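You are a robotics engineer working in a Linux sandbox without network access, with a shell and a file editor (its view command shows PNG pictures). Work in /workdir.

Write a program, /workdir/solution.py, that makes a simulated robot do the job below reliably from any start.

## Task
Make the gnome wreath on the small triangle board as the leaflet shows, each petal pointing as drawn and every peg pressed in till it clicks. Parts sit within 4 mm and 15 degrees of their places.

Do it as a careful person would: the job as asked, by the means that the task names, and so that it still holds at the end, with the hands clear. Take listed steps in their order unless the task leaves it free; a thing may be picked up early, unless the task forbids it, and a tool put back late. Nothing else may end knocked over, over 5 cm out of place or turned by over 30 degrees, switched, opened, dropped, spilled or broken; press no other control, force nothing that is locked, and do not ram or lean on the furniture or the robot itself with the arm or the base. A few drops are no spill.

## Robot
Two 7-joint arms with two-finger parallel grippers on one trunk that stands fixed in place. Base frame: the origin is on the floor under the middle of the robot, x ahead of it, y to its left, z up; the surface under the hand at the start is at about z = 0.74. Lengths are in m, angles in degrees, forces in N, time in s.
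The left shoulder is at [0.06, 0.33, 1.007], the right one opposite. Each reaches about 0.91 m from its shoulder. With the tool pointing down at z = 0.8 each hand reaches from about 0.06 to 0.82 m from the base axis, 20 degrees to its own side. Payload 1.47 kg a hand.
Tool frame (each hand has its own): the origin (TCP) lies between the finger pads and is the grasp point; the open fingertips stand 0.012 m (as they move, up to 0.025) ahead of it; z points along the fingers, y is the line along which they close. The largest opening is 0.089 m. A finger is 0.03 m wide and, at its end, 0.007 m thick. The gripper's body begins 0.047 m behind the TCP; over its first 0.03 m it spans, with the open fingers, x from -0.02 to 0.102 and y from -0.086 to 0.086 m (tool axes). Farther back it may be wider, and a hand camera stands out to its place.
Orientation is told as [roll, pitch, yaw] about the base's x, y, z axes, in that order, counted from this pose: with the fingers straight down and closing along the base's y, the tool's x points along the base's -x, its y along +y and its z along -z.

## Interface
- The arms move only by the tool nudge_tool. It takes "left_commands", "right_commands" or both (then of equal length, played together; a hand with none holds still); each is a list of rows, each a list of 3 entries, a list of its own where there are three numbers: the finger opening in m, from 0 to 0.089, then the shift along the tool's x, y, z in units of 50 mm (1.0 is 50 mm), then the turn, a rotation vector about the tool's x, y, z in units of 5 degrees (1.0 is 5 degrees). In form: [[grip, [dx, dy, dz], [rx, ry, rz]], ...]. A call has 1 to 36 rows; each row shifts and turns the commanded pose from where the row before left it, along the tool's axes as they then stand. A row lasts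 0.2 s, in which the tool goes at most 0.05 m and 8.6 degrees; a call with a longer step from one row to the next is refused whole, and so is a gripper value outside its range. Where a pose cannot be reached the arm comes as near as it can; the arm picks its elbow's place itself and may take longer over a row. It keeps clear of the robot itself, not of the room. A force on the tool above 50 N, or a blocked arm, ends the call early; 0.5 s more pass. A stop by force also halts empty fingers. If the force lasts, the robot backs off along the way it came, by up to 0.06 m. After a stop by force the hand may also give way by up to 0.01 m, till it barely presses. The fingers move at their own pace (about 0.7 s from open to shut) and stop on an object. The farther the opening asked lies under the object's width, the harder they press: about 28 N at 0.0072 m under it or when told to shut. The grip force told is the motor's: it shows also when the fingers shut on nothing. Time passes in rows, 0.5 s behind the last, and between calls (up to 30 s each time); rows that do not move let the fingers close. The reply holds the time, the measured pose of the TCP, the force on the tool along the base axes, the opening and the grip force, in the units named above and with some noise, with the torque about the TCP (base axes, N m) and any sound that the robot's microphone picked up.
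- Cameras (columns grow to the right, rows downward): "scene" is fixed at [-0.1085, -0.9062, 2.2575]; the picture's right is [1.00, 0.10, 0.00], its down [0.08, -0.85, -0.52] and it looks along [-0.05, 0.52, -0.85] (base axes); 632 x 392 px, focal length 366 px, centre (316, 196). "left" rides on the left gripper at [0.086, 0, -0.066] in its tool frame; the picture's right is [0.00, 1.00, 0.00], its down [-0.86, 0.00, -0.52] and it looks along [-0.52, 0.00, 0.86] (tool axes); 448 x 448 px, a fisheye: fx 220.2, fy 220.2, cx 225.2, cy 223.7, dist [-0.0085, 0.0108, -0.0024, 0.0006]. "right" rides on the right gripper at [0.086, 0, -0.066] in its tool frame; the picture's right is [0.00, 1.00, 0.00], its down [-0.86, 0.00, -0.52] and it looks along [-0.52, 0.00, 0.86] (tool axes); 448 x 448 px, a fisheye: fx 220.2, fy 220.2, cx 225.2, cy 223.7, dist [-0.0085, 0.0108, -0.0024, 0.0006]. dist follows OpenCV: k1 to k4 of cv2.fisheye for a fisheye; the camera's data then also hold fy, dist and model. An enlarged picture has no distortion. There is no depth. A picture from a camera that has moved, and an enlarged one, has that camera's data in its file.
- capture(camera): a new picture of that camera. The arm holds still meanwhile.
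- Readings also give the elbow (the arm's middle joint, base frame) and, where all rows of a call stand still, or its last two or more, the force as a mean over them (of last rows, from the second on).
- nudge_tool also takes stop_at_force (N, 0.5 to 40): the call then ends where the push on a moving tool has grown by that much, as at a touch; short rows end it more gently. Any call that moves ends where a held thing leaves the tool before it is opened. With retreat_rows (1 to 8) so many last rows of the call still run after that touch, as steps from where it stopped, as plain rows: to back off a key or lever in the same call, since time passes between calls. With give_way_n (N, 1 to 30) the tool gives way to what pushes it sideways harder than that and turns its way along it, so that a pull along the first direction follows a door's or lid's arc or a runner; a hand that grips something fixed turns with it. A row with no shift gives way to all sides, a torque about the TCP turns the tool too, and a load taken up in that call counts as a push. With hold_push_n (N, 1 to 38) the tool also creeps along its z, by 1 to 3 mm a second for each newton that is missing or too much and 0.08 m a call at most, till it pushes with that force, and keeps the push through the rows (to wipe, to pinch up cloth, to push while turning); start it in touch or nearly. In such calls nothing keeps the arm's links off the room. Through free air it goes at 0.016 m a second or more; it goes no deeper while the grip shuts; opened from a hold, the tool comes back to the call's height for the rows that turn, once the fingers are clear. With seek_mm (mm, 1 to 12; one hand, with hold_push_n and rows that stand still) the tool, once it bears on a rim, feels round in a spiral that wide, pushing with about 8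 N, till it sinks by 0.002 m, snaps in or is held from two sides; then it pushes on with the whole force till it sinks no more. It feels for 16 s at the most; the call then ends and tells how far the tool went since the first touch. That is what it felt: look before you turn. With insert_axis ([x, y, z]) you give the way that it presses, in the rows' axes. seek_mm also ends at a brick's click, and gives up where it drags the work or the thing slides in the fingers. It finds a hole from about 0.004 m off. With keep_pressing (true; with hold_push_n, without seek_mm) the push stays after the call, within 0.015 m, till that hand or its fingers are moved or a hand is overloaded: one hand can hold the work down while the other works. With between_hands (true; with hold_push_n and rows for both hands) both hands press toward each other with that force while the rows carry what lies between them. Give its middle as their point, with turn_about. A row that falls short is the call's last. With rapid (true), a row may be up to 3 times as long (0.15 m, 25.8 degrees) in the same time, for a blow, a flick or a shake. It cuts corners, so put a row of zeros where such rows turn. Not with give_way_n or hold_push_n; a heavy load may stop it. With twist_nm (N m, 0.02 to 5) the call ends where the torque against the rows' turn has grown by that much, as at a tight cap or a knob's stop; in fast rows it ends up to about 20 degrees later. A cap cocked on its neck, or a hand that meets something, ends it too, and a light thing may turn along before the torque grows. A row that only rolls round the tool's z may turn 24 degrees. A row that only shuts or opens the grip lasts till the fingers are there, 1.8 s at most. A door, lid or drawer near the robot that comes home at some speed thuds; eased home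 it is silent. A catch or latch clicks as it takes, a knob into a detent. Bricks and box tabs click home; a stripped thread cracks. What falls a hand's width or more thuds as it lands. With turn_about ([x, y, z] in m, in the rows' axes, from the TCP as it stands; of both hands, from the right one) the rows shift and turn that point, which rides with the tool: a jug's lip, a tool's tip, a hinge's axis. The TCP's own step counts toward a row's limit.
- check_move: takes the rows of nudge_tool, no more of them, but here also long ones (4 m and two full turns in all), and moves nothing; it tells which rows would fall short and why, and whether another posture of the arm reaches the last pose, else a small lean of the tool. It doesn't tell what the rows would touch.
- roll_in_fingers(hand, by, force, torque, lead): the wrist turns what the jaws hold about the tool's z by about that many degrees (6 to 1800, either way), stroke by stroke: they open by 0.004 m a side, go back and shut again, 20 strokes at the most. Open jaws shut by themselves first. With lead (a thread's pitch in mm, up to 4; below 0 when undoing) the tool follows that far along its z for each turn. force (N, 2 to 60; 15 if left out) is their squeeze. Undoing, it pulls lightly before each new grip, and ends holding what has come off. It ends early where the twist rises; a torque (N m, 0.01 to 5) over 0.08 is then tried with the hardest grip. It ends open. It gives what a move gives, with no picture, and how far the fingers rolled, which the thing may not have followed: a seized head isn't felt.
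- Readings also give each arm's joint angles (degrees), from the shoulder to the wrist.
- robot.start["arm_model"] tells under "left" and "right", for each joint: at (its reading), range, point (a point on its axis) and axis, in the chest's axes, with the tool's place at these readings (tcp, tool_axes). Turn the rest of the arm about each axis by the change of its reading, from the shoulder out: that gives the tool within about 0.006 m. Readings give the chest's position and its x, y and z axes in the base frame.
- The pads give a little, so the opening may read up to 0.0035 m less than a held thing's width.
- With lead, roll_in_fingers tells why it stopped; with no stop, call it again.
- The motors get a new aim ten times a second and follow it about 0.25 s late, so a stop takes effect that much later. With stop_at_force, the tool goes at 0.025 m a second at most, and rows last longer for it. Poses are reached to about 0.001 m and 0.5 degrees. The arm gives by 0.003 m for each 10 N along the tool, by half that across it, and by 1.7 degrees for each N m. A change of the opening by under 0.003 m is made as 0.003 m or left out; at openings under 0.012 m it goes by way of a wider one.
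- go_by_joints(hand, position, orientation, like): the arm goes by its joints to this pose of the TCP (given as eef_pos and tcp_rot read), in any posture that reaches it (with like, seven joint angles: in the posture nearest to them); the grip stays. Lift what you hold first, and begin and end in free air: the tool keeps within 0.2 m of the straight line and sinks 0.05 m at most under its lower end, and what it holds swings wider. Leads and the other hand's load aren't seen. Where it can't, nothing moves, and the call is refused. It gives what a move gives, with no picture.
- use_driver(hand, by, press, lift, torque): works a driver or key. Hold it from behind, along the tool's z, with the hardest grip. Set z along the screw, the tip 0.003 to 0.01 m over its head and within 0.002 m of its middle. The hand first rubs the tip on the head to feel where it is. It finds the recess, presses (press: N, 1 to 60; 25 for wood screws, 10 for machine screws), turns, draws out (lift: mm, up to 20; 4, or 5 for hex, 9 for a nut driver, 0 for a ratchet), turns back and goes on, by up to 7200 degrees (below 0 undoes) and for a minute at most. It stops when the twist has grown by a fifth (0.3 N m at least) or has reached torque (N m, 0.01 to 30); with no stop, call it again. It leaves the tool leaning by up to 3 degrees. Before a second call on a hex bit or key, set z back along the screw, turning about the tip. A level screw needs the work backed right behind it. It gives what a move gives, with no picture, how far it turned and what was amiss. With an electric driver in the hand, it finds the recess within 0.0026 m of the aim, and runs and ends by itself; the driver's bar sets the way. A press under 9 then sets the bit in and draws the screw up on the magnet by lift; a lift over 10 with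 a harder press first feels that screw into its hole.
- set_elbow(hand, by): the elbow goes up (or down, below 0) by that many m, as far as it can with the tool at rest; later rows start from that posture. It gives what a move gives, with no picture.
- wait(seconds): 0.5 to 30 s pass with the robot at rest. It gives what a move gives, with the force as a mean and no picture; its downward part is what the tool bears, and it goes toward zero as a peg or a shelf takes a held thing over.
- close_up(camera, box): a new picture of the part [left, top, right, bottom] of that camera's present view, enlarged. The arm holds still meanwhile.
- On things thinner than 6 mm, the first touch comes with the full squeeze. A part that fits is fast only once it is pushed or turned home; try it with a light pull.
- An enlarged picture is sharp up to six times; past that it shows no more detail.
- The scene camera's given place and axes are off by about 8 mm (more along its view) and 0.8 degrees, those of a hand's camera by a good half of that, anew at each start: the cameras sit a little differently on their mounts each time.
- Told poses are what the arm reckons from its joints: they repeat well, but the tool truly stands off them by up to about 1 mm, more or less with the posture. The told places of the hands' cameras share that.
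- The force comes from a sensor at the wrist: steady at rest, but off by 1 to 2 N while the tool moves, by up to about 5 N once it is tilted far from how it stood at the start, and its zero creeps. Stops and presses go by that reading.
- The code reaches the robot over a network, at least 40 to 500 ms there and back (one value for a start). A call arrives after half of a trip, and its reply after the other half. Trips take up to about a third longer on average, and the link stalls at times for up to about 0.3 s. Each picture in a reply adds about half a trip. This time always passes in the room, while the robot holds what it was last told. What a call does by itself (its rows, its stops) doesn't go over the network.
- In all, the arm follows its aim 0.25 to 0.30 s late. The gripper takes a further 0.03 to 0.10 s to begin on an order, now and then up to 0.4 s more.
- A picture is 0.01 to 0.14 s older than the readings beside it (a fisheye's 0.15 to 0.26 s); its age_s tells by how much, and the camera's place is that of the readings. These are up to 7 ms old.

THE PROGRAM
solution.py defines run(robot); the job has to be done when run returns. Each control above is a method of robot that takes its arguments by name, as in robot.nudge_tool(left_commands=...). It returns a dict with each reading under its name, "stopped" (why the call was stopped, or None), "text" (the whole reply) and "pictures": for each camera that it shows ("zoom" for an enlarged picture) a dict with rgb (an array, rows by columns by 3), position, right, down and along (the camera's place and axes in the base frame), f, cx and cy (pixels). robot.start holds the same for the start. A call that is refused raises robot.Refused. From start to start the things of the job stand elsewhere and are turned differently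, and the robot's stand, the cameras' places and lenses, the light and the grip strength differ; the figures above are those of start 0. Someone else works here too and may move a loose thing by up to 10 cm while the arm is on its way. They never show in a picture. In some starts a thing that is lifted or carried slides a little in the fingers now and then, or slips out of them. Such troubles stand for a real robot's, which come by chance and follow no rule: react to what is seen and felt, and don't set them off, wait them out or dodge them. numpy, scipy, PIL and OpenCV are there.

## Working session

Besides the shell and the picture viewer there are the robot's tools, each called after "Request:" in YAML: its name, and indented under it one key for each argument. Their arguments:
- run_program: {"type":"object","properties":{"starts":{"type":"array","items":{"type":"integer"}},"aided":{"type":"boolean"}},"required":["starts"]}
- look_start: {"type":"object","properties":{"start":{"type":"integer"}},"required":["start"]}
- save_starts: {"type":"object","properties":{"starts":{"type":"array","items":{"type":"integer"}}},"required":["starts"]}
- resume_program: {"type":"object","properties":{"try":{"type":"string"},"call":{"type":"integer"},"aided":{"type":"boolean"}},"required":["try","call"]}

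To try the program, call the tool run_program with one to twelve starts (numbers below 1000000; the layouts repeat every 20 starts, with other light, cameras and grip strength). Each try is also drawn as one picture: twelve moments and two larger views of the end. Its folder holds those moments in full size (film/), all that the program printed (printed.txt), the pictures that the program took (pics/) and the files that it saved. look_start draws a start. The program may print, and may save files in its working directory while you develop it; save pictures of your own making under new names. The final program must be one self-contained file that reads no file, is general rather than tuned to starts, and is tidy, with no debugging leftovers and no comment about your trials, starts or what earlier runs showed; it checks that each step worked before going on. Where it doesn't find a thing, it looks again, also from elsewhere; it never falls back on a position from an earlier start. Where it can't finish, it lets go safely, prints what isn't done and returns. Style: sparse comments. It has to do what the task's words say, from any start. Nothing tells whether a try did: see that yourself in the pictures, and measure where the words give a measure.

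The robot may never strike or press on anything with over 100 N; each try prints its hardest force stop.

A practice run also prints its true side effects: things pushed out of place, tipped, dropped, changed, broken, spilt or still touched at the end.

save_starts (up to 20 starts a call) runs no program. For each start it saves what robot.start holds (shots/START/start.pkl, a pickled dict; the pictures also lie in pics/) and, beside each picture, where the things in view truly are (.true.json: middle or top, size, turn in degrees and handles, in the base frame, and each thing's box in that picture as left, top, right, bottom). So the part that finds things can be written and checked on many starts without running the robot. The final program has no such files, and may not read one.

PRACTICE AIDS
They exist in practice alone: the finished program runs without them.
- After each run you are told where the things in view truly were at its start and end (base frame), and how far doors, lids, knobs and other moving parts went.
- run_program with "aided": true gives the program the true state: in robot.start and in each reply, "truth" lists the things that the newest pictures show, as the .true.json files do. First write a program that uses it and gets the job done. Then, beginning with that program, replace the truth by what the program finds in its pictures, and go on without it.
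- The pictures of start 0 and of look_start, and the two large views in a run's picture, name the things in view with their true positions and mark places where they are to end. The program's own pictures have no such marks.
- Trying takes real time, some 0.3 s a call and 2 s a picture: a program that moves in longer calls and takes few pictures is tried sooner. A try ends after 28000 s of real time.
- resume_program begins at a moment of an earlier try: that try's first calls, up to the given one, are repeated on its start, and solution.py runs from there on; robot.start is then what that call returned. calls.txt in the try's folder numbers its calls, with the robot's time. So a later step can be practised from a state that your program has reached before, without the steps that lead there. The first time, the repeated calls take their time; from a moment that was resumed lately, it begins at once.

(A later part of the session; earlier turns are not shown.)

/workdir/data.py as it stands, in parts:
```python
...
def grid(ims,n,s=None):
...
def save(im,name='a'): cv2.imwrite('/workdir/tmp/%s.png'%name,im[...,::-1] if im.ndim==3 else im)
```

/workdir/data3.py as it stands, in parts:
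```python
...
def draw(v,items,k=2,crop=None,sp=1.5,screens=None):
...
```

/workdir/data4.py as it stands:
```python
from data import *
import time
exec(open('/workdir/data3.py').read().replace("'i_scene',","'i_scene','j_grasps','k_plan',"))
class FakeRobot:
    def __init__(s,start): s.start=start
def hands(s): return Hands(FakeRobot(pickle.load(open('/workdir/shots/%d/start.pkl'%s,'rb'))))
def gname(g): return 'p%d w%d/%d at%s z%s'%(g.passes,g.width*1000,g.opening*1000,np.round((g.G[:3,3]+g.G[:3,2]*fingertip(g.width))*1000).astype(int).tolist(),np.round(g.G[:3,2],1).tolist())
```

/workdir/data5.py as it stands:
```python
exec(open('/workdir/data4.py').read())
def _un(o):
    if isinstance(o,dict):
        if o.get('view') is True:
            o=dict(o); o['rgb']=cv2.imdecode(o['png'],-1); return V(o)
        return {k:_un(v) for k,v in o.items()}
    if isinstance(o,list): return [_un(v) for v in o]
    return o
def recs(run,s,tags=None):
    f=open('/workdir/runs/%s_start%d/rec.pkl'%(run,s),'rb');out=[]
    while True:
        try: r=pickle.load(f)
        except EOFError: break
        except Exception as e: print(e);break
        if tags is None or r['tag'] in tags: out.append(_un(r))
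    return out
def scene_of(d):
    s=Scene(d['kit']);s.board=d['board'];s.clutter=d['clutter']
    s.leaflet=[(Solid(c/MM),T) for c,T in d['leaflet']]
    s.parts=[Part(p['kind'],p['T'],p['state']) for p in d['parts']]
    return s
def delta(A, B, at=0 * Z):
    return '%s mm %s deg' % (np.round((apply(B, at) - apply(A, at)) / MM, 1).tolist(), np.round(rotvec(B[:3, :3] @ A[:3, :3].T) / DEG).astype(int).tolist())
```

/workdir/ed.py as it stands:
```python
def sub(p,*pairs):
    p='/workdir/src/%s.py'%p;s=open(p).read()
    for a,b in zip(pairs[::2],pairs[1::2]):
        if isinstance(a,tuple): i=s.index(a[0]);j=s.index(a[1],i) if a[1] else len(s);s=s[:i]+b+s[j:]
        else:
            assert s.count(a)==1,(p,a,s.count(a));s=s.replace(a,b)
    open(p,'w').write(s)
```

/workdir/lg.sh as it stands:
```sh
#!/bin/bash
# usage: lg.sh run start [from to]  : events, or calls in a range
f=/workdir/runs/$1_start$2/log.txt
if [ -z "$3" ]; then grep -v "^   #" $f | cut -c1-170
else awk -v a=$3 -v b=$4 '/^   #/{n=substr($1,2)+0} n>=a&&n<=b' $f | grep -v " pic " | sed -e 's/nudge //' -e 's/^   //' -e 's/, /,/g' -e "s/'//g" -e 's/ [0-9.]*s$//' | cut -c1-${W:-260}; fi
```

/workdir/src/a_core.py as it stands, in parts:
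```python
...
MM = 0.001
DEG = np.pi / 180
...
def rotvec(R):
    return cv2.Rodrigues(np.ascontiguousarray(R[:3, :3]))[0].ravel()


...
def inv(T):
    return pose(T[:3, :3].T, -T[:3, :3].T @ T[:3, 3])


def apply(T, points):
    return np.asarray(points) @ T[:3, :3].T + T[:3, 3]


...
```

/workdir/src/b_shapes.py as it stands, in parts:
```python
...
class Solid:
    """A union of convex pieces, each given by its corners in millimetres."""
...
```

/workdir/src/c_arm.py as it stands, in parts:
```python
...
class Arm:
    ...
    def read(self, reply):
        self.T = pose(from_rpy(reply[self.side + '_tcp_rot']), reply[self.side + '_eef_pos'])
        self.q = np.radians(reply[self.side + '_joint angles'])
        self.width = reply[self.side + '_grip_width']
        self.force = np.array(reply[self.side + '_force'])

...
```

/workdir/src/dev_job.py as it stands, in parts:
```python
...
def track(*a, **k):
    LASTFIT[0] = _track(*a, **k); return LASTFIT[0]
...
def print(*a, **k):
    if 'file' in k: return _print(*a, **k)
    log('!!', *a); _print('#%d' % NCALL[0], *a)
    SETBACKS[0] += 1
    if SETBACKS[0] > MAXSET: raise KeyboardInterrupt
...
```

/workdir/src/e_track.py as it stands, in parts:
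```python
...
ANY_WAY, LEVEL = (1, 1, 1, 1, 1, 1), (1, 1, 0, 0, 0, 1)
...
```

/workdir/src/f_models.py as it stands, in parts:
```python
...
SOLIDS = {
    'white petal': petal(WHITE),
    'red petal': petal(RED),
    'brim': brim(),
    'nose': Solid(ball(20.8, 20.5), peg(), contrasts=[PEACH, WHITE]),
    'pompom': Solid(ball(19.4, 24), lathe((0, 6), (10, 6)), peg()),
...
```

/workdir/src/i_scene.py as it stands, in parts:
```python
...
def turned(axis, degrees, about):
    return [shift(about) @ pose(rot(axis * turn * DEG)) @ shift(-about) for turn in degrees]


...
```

View /workdir/tmp/a.png

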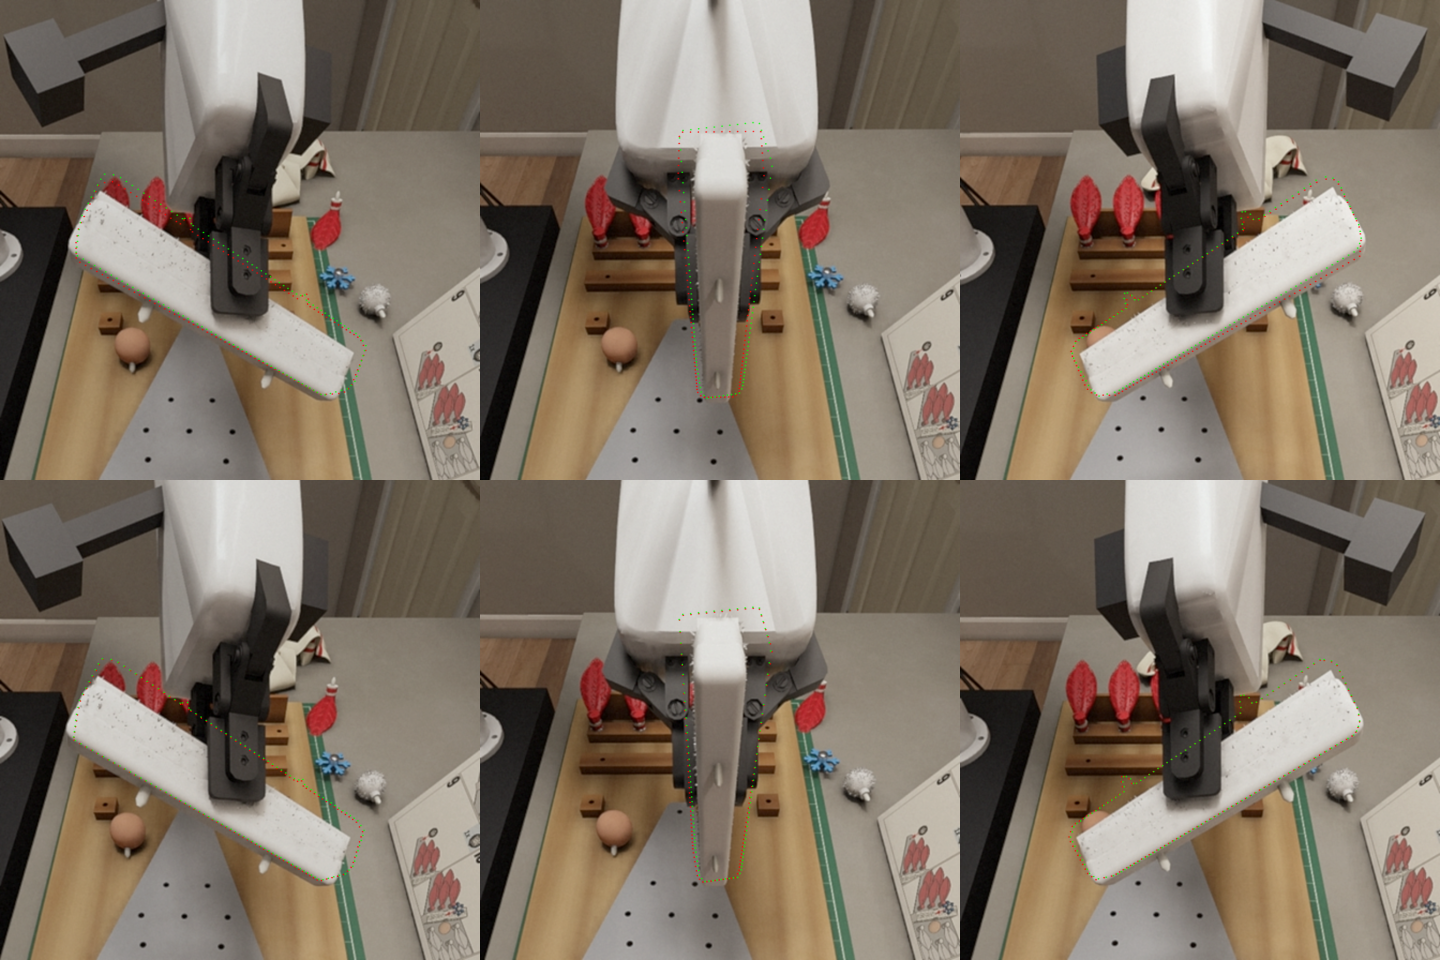

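```bash
cd /workdir && export OMP_NUM_THREADS=1 OPENBLAS_NUM_THREADS=1 && cat > t3.py <<'EOF'
exec(open('data5.py').read())
def squashed(solid,axis,s,b,c):
    M=b*np.eye(3)+(s-b)*np.outer(axis,axis)
    return Solid(*[((p-c)@M+c)/MM for p in solid.pieces],contrasts=solid.contrasts.tolist())
R0=recs('016',0,['inspect']);R4=recs('016',4,['inspect'])
for r in [R0[0],R0[2],R0[4],R0[9],R4[1],R4[-1]]:
    G=r['grasp']['G'];solid=SOLIDS[r['kind']]
    if r['kind']=='brim' and G[2,2]>0: G=turned(X,[180],Z*.0175)[0]@G
    res=[]
    for s in (0.4,0.55,0.65,0.75,0.85,1):
        for b in (1,1.04,1.08,1.12,1.16):
            f=track(squashed(solid,G[:3,1],s,b,solid.middle),inv(G),r['views'],[],(5,4,3,2,1.5))
            res.append((f.score,s,b,f.T))
    res.sort(key=lambda x:-x[0])
    print(r['kind'],round(r['width']*1000,1),round(r['grasp']['width']*1000))
    for x in res[:3]: print('   %.2f s%.2f b%.2f'%x[:3],delta(inv(G),x[3]))
EOF
timeout 400 python t3.py
```

```text
white petal 4.0 11
   0.70 s0.75 b1.04 [-1.3, -1.4, 1.2] mm [1, 2, 0] deg
   0.67 s0.75 b1.00 [0.0, -1.5, 0.9] mm [0, 1, 0] deg
   0.67 s0.65 b1.04 [-1.5, -1.3, 1.1] mm [1, 3, 1] deg
white petal 13.7 17
   0.69 s0.65 b1.04 [-0.5, 0.3, -2.1] mm [0, 1, 1] deg
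   0.68 s0.65 b1.00 [0.9, 0.3, -1.6] mm [0, 1, 1] deg
   0.67 s0.55 b1.00 [0.9, 0.3, -1.8] mm [0, 1, 1] deg
white petal 12.7 17
   0.70 s0.65 b1.04 [-1.3, -0.1, -2.8] mm [-2, 0, -1] deg
   0.69 s0.75 b1.04 [-1.3, -0.3, -2.5] mm [-2, 0, -1] deg
   0.68 s0.65 b1.00 [0.2, -0.1, -2.5] mm [-2, 0, -1] deg
white petal 14.1 17
   0.68 s0.75 b1.04 [-0.3, 0.6, -1.7] mm [4, -1, 2] deg
   0.68 s0.65 b1.04 [-0.3, 0.2, -2.1] mm [0, 0, 1] deg
   0.68 s0.85 b1.04 [-0.3, 1.0, -1.8] mm [5, 0, 2] deg
white petal 13.7 17
   0.68 s0.55 b1.00 [0.8, 0.8, -3.8] mm [0, 0, 1] deg
   0.66 s0.65 b1.00 [0.8, 1.0, -4.0] mm [2, 0, 1] deg
   0.65 s0.85 b1.00 [0.9, 2.0, -3.5] mm [5, 0, 2] deg
brim 19.5 31
   0.61 s0.75 b1.00 [0.6, 0.2, -1.0] mm [-3, 0, 1] deg
   0.59 s0.40 b1.00 [0.1, 2.8, -1.5] mm [-9, 0, 1] deg
   0.58 s0.65 b1.00 [0.1, 0.8, -1.1] mm [-4, 0, 0] deg
```

```bash
cd /workdir && W=200 ./lg.sh 016 0 186 214 | cut -c1-230; grep -h "hold_push" runs/016_start{0,1,4,19}/log.txt | sed -e 's/, /,/g' -e "s/'//g" -e "s/insert_axis: \[[^]]*\]//" -e 's/q \[[^]]*\] e [0-9.]*//' -e 's/nudge //' | cut -c4-210 | head -44
```

```text
#186 323.7 r 3  [0.5302,-0.1279,0.851] [1.8,-1.8,-88.6] F [0.0,-0.8,-0.4] w 0.03 q [-15,20,42,117,-21,48,-52] e 1.267   
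=== FILL white petal [-44.0,-134.0,0.0]
PICK white petal racked [ 0.463 -0.302  0.782] right p0 w17/33 at[-5,0,6] z[0.0,0.0,-1.0] tilt 0 skew 0
#187 326.8 r 10  [0.4626,-0.2598,0.8622] [0.6,0.4,-89.8] F [0.4,-0.3,0.0] w 0.0329 q [-29,-3,39,139,4,43,-83] e 1.302   
LAST 0.72 [-0.0,0.0,-0.0] mm [0,0,0] deg
#189 327.9 r 2  [0.4629,-0.2591,0.8219] [0.5,0.4,-89.8] F [0.1,-0.7,0.3] w 0.0329 q [-29,3,38,141,-2,35,-78] e 1.297   
#190 329.8 r 6 {stop_at_force: 8} [0.4633,-0.2597,0.7918] [0.6,0.4,-89.8] F [0.5,-0.6,0.3] w 0.0329 q [-27,8,36,141,-9,30,-73] e 1.29   
#191 331.2 r 3  [0.4632,-0.2597,0.7918] [0.5,0.4,-89.8] F [0.2,-0.5,0.2] w 0.0137 q [-27,8,36,141,-9,30,-73] e 1.29   
#192 332.8 r 5 {stop_at_force: 15} [0.463,-0.2594,0.8121] [0.6,0.4,-89.8] F [0.4,-0.1,-0.1] w 0.0137 q [-28,4,38,141,-4,34,-76] e 1.2951   
#193 334.0 r 3  [0.4625,-0.2595,0.8722] [0.5,0.4,-89.8] F [0.4,-0.4,0.0] w 0.0137 q [-28,-5,38,138,5,45,-84] e 1.3029   
#194 341.9 r 36  [0.4203,-0.0149,0.9664] [52.5,2.9,-2.7] F [0.4,-0.3,-0.1] w 0.0137 q [-39,-17,60,137,81,62,155] e 1.2941   
#195 342.9 r 2  [0.4191,-0.0013,0.9697] [53.7,15.7,-11.4] F [0.7,-0.4,-0.1] w 0.0137 q [-39,-15,61,137,83,62,169] e 1.296   
#196 345.9 l 12  [0.419,0.1651,1.0088] [-0.1,60.2,89.8] F [0.5,-0.7,0.4] w 0.0883 q [-10,-15,4,140,63,78,-124] e 1.303   
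#198 354.0 r 36  [0.419,-0.0013,0.9695] [-10.1,54.7,-102.5] F [0.8,0.1,-0.7] w 0.0137 q [-33,-13,56,137,82,59,-112] e 1.2991   
#199 355.2 r 3  [0.4187,-0.0014,0.9698] [1.0,55.3,-89.0] F [0.7,-0.3,-0.3] w 0.0137 q [-32,-13,55,137,82,59,-119] e 1.2991   
#201 358.2 r 11  [0.4186,-0.0017,0.9698] [-53.6,17.1,-168.3] F [0.1,0.0,-0.3] w 0.0137 q [-34,-14,56,137,83,60,-50] e 1.298   
#203 361.1 l 10  [0.3594,0.5399,1.0502] [0.2,0.2,90.1] F [0.1,-0.1,0.1] w 0.0883 q [-31,-21,-3,124,-1,77,-124] e 1.2979   
INSPECT 0.62 w13.7 [0.5,-0.2,-2.7] mm [-1,-1,0] deg
PRESS right tilt 1 goal [ 0.4457 -0.1316  0.7902]
#204 364.8 r 15  [0.4959,-0.1322,0.8988] [-0.3,1.7,-89.9] F [0.2,-0.4,-0.1] w 0.0137 q [-37,13,64,121,-12,52,-56] e 1.287   
#206 366.3 r 4  [0.4455,-0.1322,0.8994] [-0.2,1.8,-89.9] F [0.9,-0.3,-0.2] w 0.0137 q [-46,-7,71,131,11,51,-72] e 1.3   
BOARD 0.82 [-0.4,0.2,-0.0] mm [0,0,0] deg
#208 367.7 r 3  [0.4466,-0.1306,0.8284] [-0.2,1.7,-89.9] F [0.4,-0.2,-0.6] w 0.0137 q [-39,14,65,135,-18,39,-50] e 1.2849   
#209 369.4 r 5 {stop_at_force: 8} [0.4466,-0.1313,0.8027] [-0.3,1.7,-89.9] F [0.3,-0.6,-0.3] w 0.0137 q [-33,18,59,135,-24,36,-45] e 1.2761   
#210 372.4 r 3 {hold_push_n: 28,seek_mm: 5,insert_axis: [-0.022290239085404014,0.01347115366584575,0.9996607790948023]} [0.446,-0.1307,0.79] [0.0,-0.7,-90.5] F [-0.4,-1.1,0.3] w 0.0167 q [-28,20,54,13
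#211 373.8 r 3  [0.4471,-0.1308,0.7898] [-0.1,-0.2,-90.5] F [0.1,-0.2,0.1] w 0.0296 q [-28,20,54,134,-28,37,-41] e 1.2708   
#212 375.0 r 3  [0.4468,-0.1301,0.85] [0.0,-0.2,-90.5] F [0.5,-0.4,-0.1] w 0.0296 q [-39,9,66,133,-12,43,-52] e 1.2932   
=== FILL white petal [88.0,-121.0,0.0]
PICK white petal racked [ 0.571 -0.302  0.782] right p0 w17/33 at[-5,0,6] z[0.0,0.0,-1.0] tilt 0 skew 0
#213 378.8 r 14  [0.3614,-0.5423,1.0472] [0.0,0.5,-89.8] F [0.7,-0.4,0.0] w 0.0296 q [-51,-22,13,124,5,77,-130] e 1.2981   
#214 379.6 r 1  [0.3613,-0.542,1.0471] [0.0,0.4,-89.8] F [0.6,-0.4,-0.1] w 0.0296 q [-51,-22,13,124,5,77,-130] e 1.2981   
#156 262.0 l 3 {hold_push_n: 28,seek_mm: 5,} [0.4895,-0.1357,0.7924] [-0.1,21.2,89.4] F [-1.6,-0.1,0.9] w 0.0167  {the left tool went since the first touch: [-0.0008,0.0006,-0.0013],heard: snap,stopped in ro
#184 321.1 r 3 {hold_push_n: 28,seek_mm: 5,} [0.5321,-0.1302,0.7913] [1.3,-2.4,-88.6] F [1.0,-0.6,0.5] w 0.0167  {the right tool went since the first touch: [0.0001,0.0002,-0.0006],heard: snap,stopped in row
#210 372.4 r 3 {hold_push_n: 28,seek_mm: 5,} [0.446,-0.1307,0.79] [0.0,-0.7,-90.5] F [-0.4,-1.1,0.3] w 0.0167  {the right tool went since the first touch: [-0.0011,0.0003,-0.0009],heard: snap,stopped in row 
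#238 429.6 r 3 {hold_push_n: 28,seek_mm: 5,} [0.5778,-0.1169,0.7909] [-0.1,-2.2,-90.6] F [-0.3,-1.1,0.9] w 0.0167  {the right tool went since the first touch: [-0.0016,-0.001,-0.0094],heard: snap,stopped in 
#264 482.3 r 3 {hold_push_n: 28,seek_mm: 5,} [0.4009,-0.1169,0.7907] [0.0,-2.6,-89.3] F [-0.7,-1.5,0.7] w 0.0167  {the right tool went since the first touch: [-0.0006,0.0003,-0.0006],heard: snap,stopped in r
#291 537.5 r 3 {hold_push_n: 28,seek_mm: 5,} [0.5104,-0.0913,0.7912] [0.7,-1.4,-89.8] F [-0.8,-0.9,0.8] w 0.0177  {the right tool went since the first touch: [-0.0004,0.0002,-0.001],heard: snap,stopped in ro
#317 589.1 r 3 {hold_push_n: 28,seek_mm: 5,} [0.4666,-0.0909,0.7904] [-0.2,-1.0,-90.7] F [-0.9,-1.3,1.1] w 0.0167  {the right tool went since the first touch: [-0.0007,0.0005,-0.0009],heard: snap,stopped in 
#343 641.2 r 3 {hold_push_n: 28,seek_mm: 5,} [0.5547,-0.077,0.7909] [-0.3,-2.3,-90.6] F [-0.5,-0.8,0.6] w 0.0167  {the right tool went since the first touch: [-0.0015,0.0004,-0.0093],heard: snap,stopped in r
#369 693.2 r 3 {hold_push_n: 28,seek_mm: 5,} [0.4219,-0.0785,0.7911] [1.3,-1.2,-88.7] F [1.1,-0.9,-0.4] w 0.0173  {the right tool went since the first touch: [-0.0001,0.0006,-0.0018],heard: snap,stopped in r
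#126 269.1 r 3 {hold_push_n: 28,seek_mm: 5,} [0.4905,-0.1459,0.7917] [-0.7,-1.7,-93.1] F [-1.6,-0.3,0.7] w 0.0175  {the right tool went since the first touch: [-0.0009,0.0001,-0.0015],heard: snap,stopped in 
#152 331.8 r 3 {hold_push_n: 28,seek_mm: 5,} [0.5353,-0.1323,0.7916] [-0.1,-1.9,-90.0] F [-1.0,-1.0,1.5] w 0.0168  {the right tool went since the first touch: [-0.0007,-0.0002,-0.009],heard: snap,stopped in 
#178 395.4 r 3 {hold_push_n: 28,seek_mm: 5,} [0.4518,-0.1375,0.7938] [-6.0,6.2,-99.7] F [-1.5,-1.2,2.1] w 0.0175  {the right tool went since the first touch: [-0.0016,0.0022,-0.0042],heard: snap,stopped in r
#204 463.0 r 3 {hold_push_n: 28,seek_mm: 5,} [0.5774,-0.1192,0.7907] [-0.5,-2.6,-90.9] F [-0.8,0.2,0.8] w 0.0168  {the right tool went since the first touch: [-0.008,-0.0004,-0.0114],heard: snap,stopped in r
#230 527.1 r 3 {hold_push_n: 28,seek_mm: 5,} [0.4029,-0.1208,0.7907] [0.0,-0.9,-90.2] F [-1.0,-0.9,1.1] w 0.0168  {the right tool went since the first touch: [-0.001,-0.0001,-0.0005],heard: snap,stopped in r
#256 592.3 r 3 {hold_push_n: 28,seek_mm: 5,} [0.5121,-0.0943,0.7915] [0.4,-0.7,-90.9] F [-1.0,-0.1,1.5] w 0.0173  {the right tool went since the first touch: [-0.0014,-0.0007,-0.0086],heard: snap,stopped in 
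#282 656.3 r 3 {hold_push_n: 28,seek_mm: 5,} [0.4688,-0.0938,0.7908] [0.3,-0.3,-89.7] F [-0.7,-1.2,0.6] w 0.0168  {the right tool went since the first touch: [-0.0001,0.0,-0.0083],heard: snap,stopped in row 
#308 724.2 r 3 {hold_push_n: 28,seek_mm: 5,} [0.5552,-0.0803,0.7914] [-0.1,-1.6,-90.2] F [-0.6,0.2,1.0] w 0.0168  {the right tool went since the first touch: [-0.0057,-0.0012,-0.0113],heard: snap,stopped in 
#341 805.7 r 3 {hold_push_n: 28,seek_mm: 5,} [0.4229,-0.0834,0.7934] [0.7,0.8,-90.8] F [-1.4,-0.7,1.7] w 0.0175  {the right tool went since the first touch: [-0.0009,0.0006,-0.0018],heard: snap,stopped in ro
#125 199.6 r 3 {hold_push_n: 28,seek_mm: 5,} [0.3853,-0.1466,0.7899] [3.0,-1.9,-85.4] F [-0.4,-0.7,2.2] w 0.0176  {the right tool went since the first touch: [0.0006,0.0036,-0.0132],heard: snap,stopped in ro
#151 249.8 r 3 {hold_push_n: 28,seek_mm: 5,} [0.4302,-0.1334,0.7922] [0.6,-2.2,-90.0] F [-0.4,-1.3,0.7] w 0.0172  {the right tool went since the first touch: [-0.0002,0.0005,-0.0006],heard: snap,stopped in r
#177 299.9 r 3 {hold_push_n: 28,seek_mm: 5,} [0.3402,-0.1337,0.7918] [2.7,-0.5,-89.2] F [-0.3,-1.1,1.2] w 0.0172  {the right tool went since the first touch: [0.0003,-0.0001,-0.002],heard: snap,stopped in ro
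#203 352.1 r 3 {hold_push_n: 28,seek_mm: 5,} [0.473,-0.1219,0.793] [1.1,-1.2,-90.7] F [0.5,-0.9,0.9] w 0.0172  {the right tool went since the first touch: [0.0005,-0.0001,-0.0006],heard: snap,stopped in row 
#231 408.2 r 3 {hold_push_n: 28,seek_mm: 5,} [0.2969,-0.121,0.7907] [1.2,-1.5,-89.6] F [-0.2,-0.8,1.3] w 0.0172  {the right tool went since the first touch: [0.0001,0.0002,-0.0017],heard: snap,stopped in row
#259 466.0 r 3 {hold_push_n: 28,seek_mm: 5,} [0.404,-0.0957,0.7928] [0.5,-0.9,-88.8] F [-0.9,-0.8,1.2] w 0.0168  {the right tool went since the first touch: [0.0018,-0.0002,-0.0114],heard: snap,stopped in ro
#286 521.1 r 3 {hold_push_n: 28,seek_mm: 5,} [0.3602,-0.0948,0.7913] [1.0,-0.5,-91.1] F [1.2,-0.1,1.0] w 0.0168  {the right tool went since the first touch: [0.0004,-0.0003,-0.0004],heard: snap,stopped in ro
#314 578.1 r 3 {hold_push_n: 28,seek_mm: 5,} [0.4479,-0.0864,0.7943] [0.5,0.6,-90.4] F [-0.1,-0.1,0.3] w 0.0176  {the right tool went since the first touch: [0.0,0.0001,-0.0006],heard: snap,stopped in row 3 
#371 689.8 r 3 {hold_push_n: 28,seek_mm: 5,} [0.3131,-0.0815,0.7919] [0.7,-1.4,-90.6] F [-1.3,-1.3,2.1] w 0.0168  {the right tool went since the first touch: [0.0003,0.0007,-0.0006],heard: snap,stopped in ro
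#544 1015.6 l 3 {hold_push_n: 28,seek_mm: 5,} [0.3819,-0.0047,0.796] [-13.3,0.2,177.0] F [-4.7,0.3,8.9] w 0.0319  {the left tool went since the first touch: [0.001,0.0066,-0.002]}   52.2s
#545 1032.4 l 3 {hold_push_n: 38,seek_mm: 1,} [0.3814,-0.0052,0.7958] [-13.2,0.7,177.0] F [3.0,0.1,7.8] w 0.0319  {the left tool went since the first touch: [-0.0005,-0.0005,-0.0002]}   44.7s
```

```bash
cd /workdir && W=150 ./lg.sh 016 4 320 372 | grep -v "^#3[2-9][0-9] [0-9.]* l" | sed -e 's/q \[[^]]*\] e [0-9.]*//' | cut -c1-150 | grep -A1 -E "stop_at|^[A-Z!]" | grep -v "^--" | head -40; grep -B8 -A2 "#178 " runs/016_start1/log.txt | sed -e 's/q \[[^]]*\] e [0-9.]*//' -e 's/, /,/g' | cut -c1-140; grep -A3 -E "#(203|204|307|308) " runs/016_start1/log.txt | grep -E "#(203|204|307|308) " | sed -e 's/, /,/g' -e "s/'insert_axis[^]]*\]//" | cut -c1-120
```

```text
#321 591.5 r 6 {stop_at_force: 8} [0.2823,-0.3657,0.7936] [-0.1,0.0,-90.2] F [0.2,-0.3,0.2] w 0.0332    
#322 593.0 r 3  [0.2822,-0.3659,0.7934] [-0.1,0.0,-89.7] F [0.2,0.0,0.0] w 0.0132    
#323 594.6 r 5 {stop_at_force: 15} [0.2824,-0.3659,0.8134] [-0.1,0.0,-89.7] F [0.3,-0.2,-0.3] w 0.0132    
#324 595.8 r 3  [0.282,-0.3658,0.8731] [-0.1,0.0,-89.8] F [0.4,0.0,-0.1] w 0.0132    
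INSPECT 0.54 w12.8 [0.3,0.0,-3.2] mm [2,-1,-1] deg
PRESS right tilt 1 goal [ 0.316  -0.0821  0.7903]
#335 626.4 r 14  [0.3672,-0.0838,0.9008] [1.8,0.8,-92.4] F [0.2,0.0,0.1] w 0.0128    
BOARD 0.80 [0.4,-1.3,-0.0] mm [0,0,-1] deg
#339 628.2 r 4  [0.363,-0.0843,0.8987] [1.8,0.8,-92.5] F [0.3,-0.2,-0.3] w 0.0128  {right hand out of reach,app
#340 629.2 r 22 {stop_at_force: 8} [0.3616,-0.0839,0.8961] [1.8,0.8,-92.5] F [0.4,0.0,0.0] w 0.0128  {right han
!! the right hand met something on its way in; trying again
#341 637.0 r 36  [0.4168,-0.0048,0.9666] [51.9,3.5,-3.0] F [-1.3,0.4,0.7] w 0.0128    
INSPECT 0.53 w12.8 [-0.3,0.5,-0.1] mm [0,0,0] deg
PRESS right tilt 1 goal [ 0.3151 -0.0823  0.7902]
#351 660.1 r 14  [0.3647,-0.0851,0.902] [1.6,0.6,-92.8] F [0.4,-0.2,0.1] w 0.0128    
BOARD 0.79 [0.3,-0.6,-0.0] mm [0,0,0] deg
#355 662.0 r 4  [0.3554,-0.084,0.9019] [1.7,0.6,-92.4] F [0.2,-0.1,-0.2] w 0.0128  {right hand out of reach,ap
#356 662.8 r 22 {stop_at_force: 8} [0.3554,-0.0841,0.9019] [1.7,0.6,-92.4] F [0.1,0.0,-0.1] w 0.0128  {right h
!! the right hand met something on its way in; trying again
#357 666.0 r 13  [0.4201,-0.0003,0.9701] [53.5,16.3,-11.8] F [-1.6,0.5,0.8] w 0.0128    
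INSPECT 0.58 w12.8 [0.7,0.1,0.7] mm [1,0,2] deg
PRESS right tilt 2 goal [ 0.3148 -0.0836  0.7909]
#365 682.6 r 15  [0.3636,-0.0846,0.9029] [2.1,0.7,-90.8] F [0.3,0.0,0.0] w 0.0128    
BOARD 0.80 [-0.9,0.4,-0.0] mm [0,0,0] deg
#369 685.4 r 3  [0.3126,-0.0836,0.8294] [2.4,0.7,-90.7] F [0.3,0.0,0.2] w 0.0128    
#370 686.9 r 5 {stop_at_force: 8} [0.3124,-0.0825,0.8045] [2.3,0.7,-90.8] F [0.5,0.3,0.0] w 0.0128    
#371 689.8 r 3 {hold_push_n: 28,seek_mm: 5,insert_axis: [-0.009544828748753153,-0.041827615328585366,0.9990792495293277]} [0.3131,-0.0815,0.7919] [0.7
PRESS right tilt 11 goal [ 0.4518 -0.1402  0.7917]
   #172 384.9 nudge r 13  [0.5013,-0.1483,0.8943] [-7.8,8.2,-99.8] F [-0.4,0.1,0.2] w 0.0144     4.1s
   #173 pic r 1.0s
   #174 387.6 nudge r 4  [0.4521,-0.1409,0.9006] [-7.8,8.2,-99.8] F [-0.2,0.1,0.1] w 0.0144     2.2s
   #175 pic r 0.9s
BOARD 0.83 [0.7,0.1,-0.0] mm [0,0,0] deg
   #176 390.0 nudge r 3  [0.4528,-0.1406,0.8301] [-7.8,8.3,-99.8] F [-0.2,0.1,0.6] w 0.0144     2.2s
   #177 392.0 nudge r 5 {'stop_at_force': 8} [0.4533,-0.1408,0.8054] [-7.8,8.2,-99.8] F [0.0,0.0,0.4] w 0.0144     2.1s
   #178 395.4 nudge r 3 {'hold_push_n': 28,'seek_mm': 5,'insert_axis': [-0.13996905223338796,0.13498565424718786,0.9809115849883451]} [0.451
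   #179 397.2 nudge r 3  [0.4523,-0.1375,0.7941] [-6.3,6.5,-99.7] F [-0.4,0.0,0.3] w 0.0305  {'heard': 'pop'}   2.7s
   #180 398.8 nudge r 3  [0.4575,-0.1451,0.853] [-6.2,6.6,-99.8] F [-0.2,0.2,0.0] w 0.0305     1.2s
   #203 454.6 nudge r 5 {'stop_at_force': 8} [0.5837,-0.1194,0.8018] [-1.2,-0.9,-90.8] F [-0.2,-0.1,-0.1] w 0.0168 q [19
   #204 463.0 nudge r 3 {'hold_push_n': 28,'seek_mm': 5,} [0.5774,-0.1192,0.7907] [-0.5,-2.6,-90.9] F [-0.8,0.2,0.8] w 0
   #307 716.7 nudge r 5 {'stop_at_force': 8} [0.5601,-0.0795,0.8038] [-0.1,0.1,-90.1] F [-0.6,0.2,0.1] w 0.0168 q [16,29
   #308 724.2 nudge r 3 {'hold_push_n': 28,'seek_mm': 5,} [0.5552,-0.0803,0.7914] [-0.1,-1.6,-90.2] F [-0.6,0.2,1.0] w 0
```

```bash
cd /workdir && grep -E "#(335|337|339|340) " runs/016_start4/log.txt | sed -e 's/, /,/g' | cut -c1-520; ./lg.sh 016 1 | grep -E "INSPECT|PRESS|BOARD|LAST" | sed -n 9,16p;  grep -E "#(198|200|202|203) " runs/016_start1/log.txt | sed -e 's/, /,/g' | cut -c1-200; grep -c "pop" runs/016_start*/log.txt; grep -E "#(16[0-9]|170) " runs/016_start1/log.txt | grep -v pic | sed -e 's/, /,/g' | cut -c1-180
```

```text
   #335 626.4 nudge r 14  [0.3672,-0.0838,0.9008] [1.8,0.8,-92.4] F [0.2,0.0,0.1] w 0.0128 q [-59,-88,67,133,74,103,-102] e 1.0329    4.4s
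   #337 627.3 nudge r 4  [0.364,-0.0845,0.9009] [1.8,0.8,-92.5] F [0.5,-0.2,-0.2] w 0.0128 q [-58,-88,67,133,74,103,-102] e 1.033 {'right hand out of reach,approached as far as the arm can': "row 1 (row 1: the arm would meet the robot's body; short by 0.022 m and 0.0 degrees)"}  SHORT 1.0s
   #339 628.2 nudge r 4  [0.363,-0.0843,0.8987] [1.8,0.8,-92.5] F [0.3,-0.2,-0.3] w 0.0128 q [-58,-89,67,134,74,103,-102] e 1.0319 {'right hand out of reach,approached as far as the arm can': "row 1 (row 1: the arm would meet the robot's body; short by 0.018 m and 0.0 degrees)"}  SHORT 1.2s
   #340 629.2 nudge r 22 {'stop_at_force': 8} [0.3616,-0.0839,0.8961] [1.8,0.8,-92.5] F [0.4,0.0,0.0] w 0.0128 q [-58,-89,67,134,74,103,-102] e 1.0311 {'right hand out of reach,approached as far as the arm can': "row 2 (row 2: the arm would meet the robot's body; short by 0.005 m and 0.0 degrees)"}  SHORT 1.3s
LAST 0.78 [-0.2, 0.0, -0.0] mm [0, 0, 0] deg
INSPECT 0.43 w14.4 [1.5, -2.1, -0.9] mm [-7, -9, -9] deg
PRESS right tilt 11 goal [ 0.4518 -0.1402  0.7917]
BOARD 0.83 [0.7, 0.1, -0.0] mm [0, 0, 0] deg
LAST 0.77 [-0.1, 0.1, -0.0] mm [0, 0, 0] deg
INSPECT 0.61 w12.7 [0.2, -1.8, -3.8] mm [-1, 1, -2] deg
PRESS right tilt 1 goal [ 0.5816 -0.1199  0.7891]
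BOARD 0.75 [0.0, -0.8, -0.0] mm [0, 0, 1] deg
   #198 447.8 nudge r 15  [0.6334,-0.1213,0.8978] [-1.1,-0.7,-91.6] F [-0.3,0.1,-0.1] w 0.0127 q [17,31,3,84,-2,65,-66] e 1.229    4.8s
   #200 450.2 nudge r 4  [0.5831,-0.1201,0.8985] [-1.3,-0.7,-91.2] F [0.0,-0.1,0.1] w 0.0127 q [17,22,4,98,-2,60,-65] e 1.2581    2.2s
   #202 452.6 nudge r 3  [0.5844,-0.1194,0.8277] [-1.0,-0.9,-90.8] F [0.1,-0.2,0.6] w 0.0156 q [19,28,2,102,-2,50,-65] e 1.2411    2.2s
   #203 454.6 nudge r 5 {'stop_at_force': 8} [0.5837,-0.1194,0.8018] [-1.2,-0.9,-90.8] F [-0.2,-0.1,-0.1] w 0.0168 q [19,30,2,103,-2,47,-65] e 1.2318    2.4s
runs/016_start0/log.txt:0
runs/016_start1/log.txt:1
runs/016_start19/log.txt:0
runs/016_start4/log.txt:0
   #160 347.2 nudge r 5 {'stop_at_force': 15} [0.4643,-0.2594,0.813] [0.2,0.3,-90.0] F [0.2,-0.1,0.2] w 0.0144 q [17,4,-7,140,1,34,-81] e 1.296    3.7s
   #161 348.9 nudge r 3  [0.4633,-0.2597,0.8737] [0.2,0.3,-90.0] F [0.1,-0.3,0.3] w 0.0144 q [16,-4,-6,138,0,45,-80] e 1.303    2.1s
   #162 357.2 nudge r 36  [0.4221,-0.0143,0.9665] [52.2,3.2,-2.5] F [0.3,0.1,0.2] w 0.0144 q [14,-7,10,137,72,50,159] e 1.3041    9.4s
   #163 358.7 nudge r 2  [0.4202,-0.0006,0.9702] [53.7,16.4,-11.6] F [0.3,0.4,1.1] w 0.0144 q [14,-7,11,137,76,50,172] e 1.3038    1.6s
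   #164 362.1 nudge l 12  [0.4192,0.165,1.0101] [-0.6,60.4,89.2] F [-1.3,2.4,0.6] w 0.0888 q [-9,-15,3,140,62,78,-124] e 1.3031    3.6s
   #166 371.0 nudge r 36  [0.4207,-0.0004,0.97] [-10.9,54.5,-103.3] F [0.1,0.7,0.2] w 0.0144 q [18,-6,7,137,76,50,-109] e 1.3041    9.3s
   #167 372.6 nudge r 3  [0.4205,-0.0002,0.9704] [-0.3,55.1,-90.3] F [0.2,0.9,0.6] w 0.0144 q [18,-6,7,137,75,50,-116] e 1.3043    1.8s
   #169 376.5 nudge r 11  [0.4207,-0.0003,0.9703] [-53.6,16.3,-168.4] F [0.1,0.4,0.5] w 0.0144 q [17,-6,8,137,76,50,-47] e 1.3043    3.9s
```

```bash
cd /workdir && export OMP_NUM_THREADS=1 OPENBLAS_NUM_THREADS=1 && cat > t3.py <<'EOF'
exec(open('data5.py').read())
ims=[]
R=recs('016',1,['inspect'])
for r in [R[2],R[3]]:
    for v in r['views']:
        ims.append(draw(v,[(SOLIDS[r['kind']],inv(r['grasp']['G']),(255,0,0)),(SOLIDS[r['kind']],r['fit'])],k=3,sp=2,crop=.06))
save(grid(ims,3,440))
EOF
timeout 200 python t3.py
```

```text
(no output)
```

View /workdir/tmp/a.png

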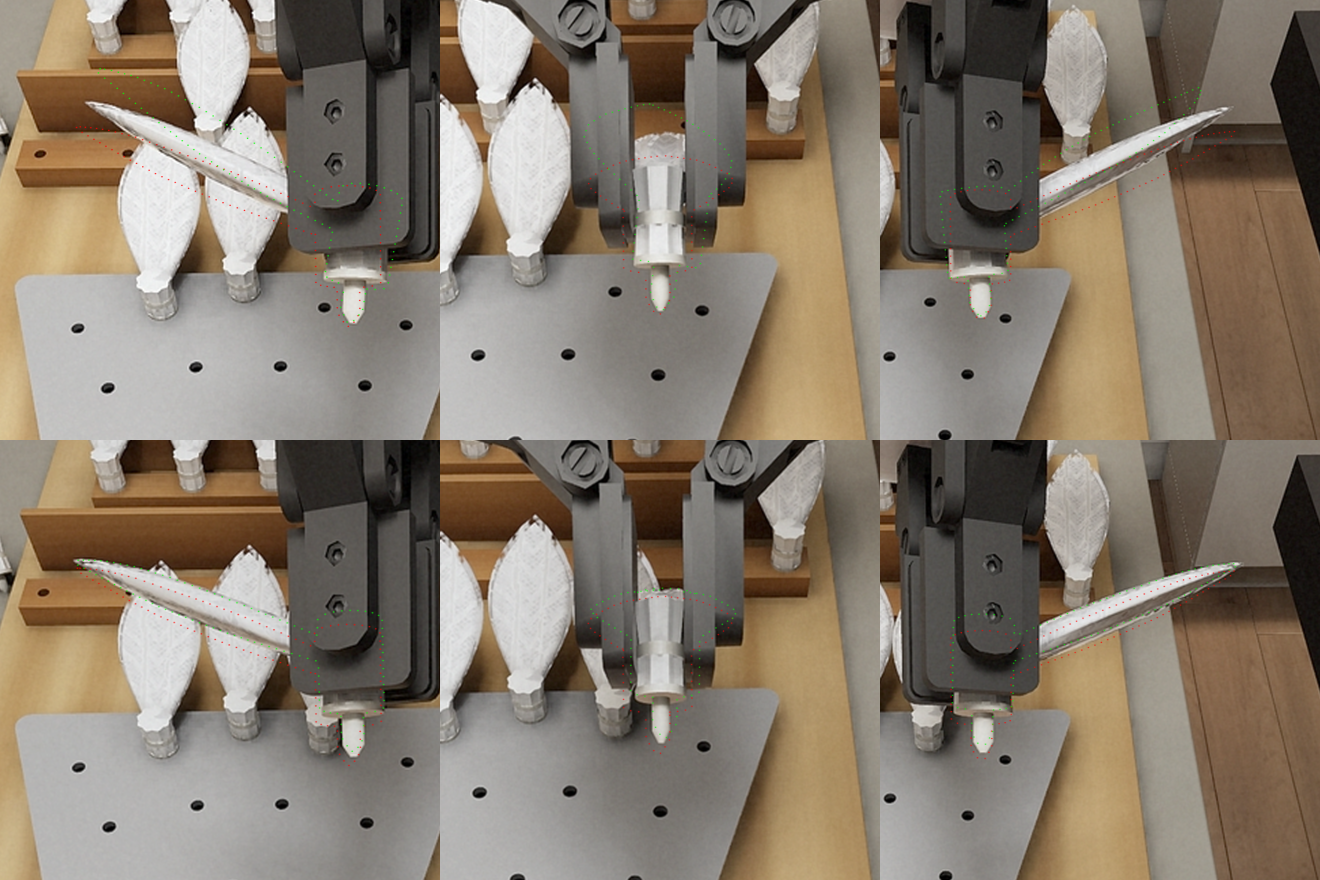

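```bash
cd /workdir && export OMP_NUM_THREADS=1 OPENBLAS_NUM_THREADS=1 && python - <<'EOF'
from ed import sub
sub('e_track',"def track(solid, T, views, screens, spans=(4, 3, 2, 1.5), freedom=ANY_WAY):","def track(solid, T, views, screens, spans=(4, 3, 2, 1.5), freedom=ANY_WAY, pivot=None):",
"pivot, total = apply(T, solid.middle), np.zeros(7)","pivot, total = apply(T, solid.middle) if pivot is None else pivot, np.zeros(7)",
"def best_fit(solid, starts, views, screens, penalty=lambda T: 0, freedom=ANY_WAY):","def best_fit(solid, starts, views, screens, penalty=lambda T: 0, **limits):",
"track(solid, T, views, screens, spans, freedom) for T in starts]","track(solid, T, views, screens, spans, **limits) for T in starts]")
sub('b_shapes',"    @cached_property\n    def skin","""    def squashed(self, axis, share):
        \"\"\"The solid as it looks when pinched to this share of its size along the axis.\"\"\"
        pinch = np.eye(3) + (share - 1) * np.outer(axis, axis)
        return Solid(*[((piece - self.middle) @ pinch + self.middle) / MM for piece in self.pieces],
                     contrasts=self.contrasts.tolist())

    @cached_property
    def skin""")
EOF
cat > t3.py <<'EOF'
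exec(open('data5.py').read())
import sys
def sq(solid,axis,s,b,c):
    M=b*np.eye(3)+(s-b)*np.outer(axis,axis)
    return Solid(*[((p-c)@M+c)/MM for p in solid.pieces],contrasts=solid.contrasts.tolist())
R=[r for s in (0,1,4,19) for r in recs('016',s,['inspect']) if 'petal' in r['kind'] and r['grasp']['passes']==0]
R=R[1::2] if len(sys.argv)<2 else R
print(len(R))
for name,s,b,fr in (('free',.7,1.0,ANY_WAY),('con',.7,1.0,(1,.02,1,.005,1,.02)),('con b',.7,1.04,(1,.02,1,.005,1,.02)),('con b6',.6,1.04,(1,.02,1,.005,1,.02)),('con b8',.8,1.04,(1,.02,1,.005,1,.02))):
    out=[];t0=time.time()
    for r in R:
        G=r['grasp']['G'];solid=sq(SOLIDS[r['kind']],G[:3,1],s,b,SOLIDS[r['kind']].middle)
        f=best_fit(solid,[t@inv(G) for t in turned(Y,(0,-5,5,-11,11,-18,18),.018*Z)],r['views'],[],freedom=fr,pivot=.018*Z)
        D=f.T@G
        out.append(np.r_[f.score,(f.T[:3,3]-inv(G)[:3,3])/MM,rotvec(D)/DEG])
    out=np.array(out);np.set_printoptions(precision=2,suppress=True,linewidth=150)
    print(name,'%.1fs'%((time.time()-t0)/len(R)),'\n med',np.median(out,0),'\n mad',np.median(np.abs(out-np.median(out,0)),0)*1.5,'\n min',out.min(0),'\n max',out.max(0))
EOF
timeout 560 python t3.py
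```

```text
15
free 0.2s 
 med [ 0.65  0.52 -0.07 -1.97 -0.19 -0.48  0.07] 
 mad [0.03 0.66 0.95 1.06 1.64 1.06 1.44] 
 min [ 0.56 -0.57 -1.08 -4.14 -2.23 -5.54 -2.5 ] 
 max [0.69 2.28 1.9  3.96 2.96 0.74 2.43]
con 0.1s 
 med [ 0.62  0.6  -0.   -1.94  0.   -0.49  0.02] 
 mad [0.04 0.74 0.01 1.   0.   0.93 0.05] 
 min [ 0.54 -0.67 -0.02 -4.42 -0.   -5.26 -0.1 ] 
 max [0.66 1.8  0.01 3.31 0.01 0.74 0.15]
con b 0.1s 
 med [ 0.63 -1.09 -0.   -2.74 -0.   -0.03  0.02] 
 mad [0.05 1.01 0.01 1.31 0.01 1.04 0.04] 
 min [ 0.53 -1.94 -0.02 -5.21 -0.01 -3.89 -0.09] 
 max [0.69 1.51 0.01 2.61 0.01 1.11 0.2 ]
con b6 0.2s 
 med [ 0.62 -1.03 -0.   -2.89 -0.   -0.24  0.02] 
 mad [0.07 1.22 0.01 0.72 0.   1.2  0.04] 
 min [ 0.5  -2.18 -0.02 -5.01 -0.   -4.75 -0.05] 
 max [0.69 0.36 0.01 2.66 0.   1.   0.08]
con b8 0.1s 
 med [ 0.63 -0.96 -0.   -2.69 -0.   -0.03  0.02] 
 mad [0.04 0.83 0.01 1.07 0.   0.85 0.04] 
 min [ 0.55 -1.87 -0.02 -4.88 -0.   -3.82 -0.09] 
 max [0.68 1.49 0.01 2.75 0.   1.14 0.2 ]
```

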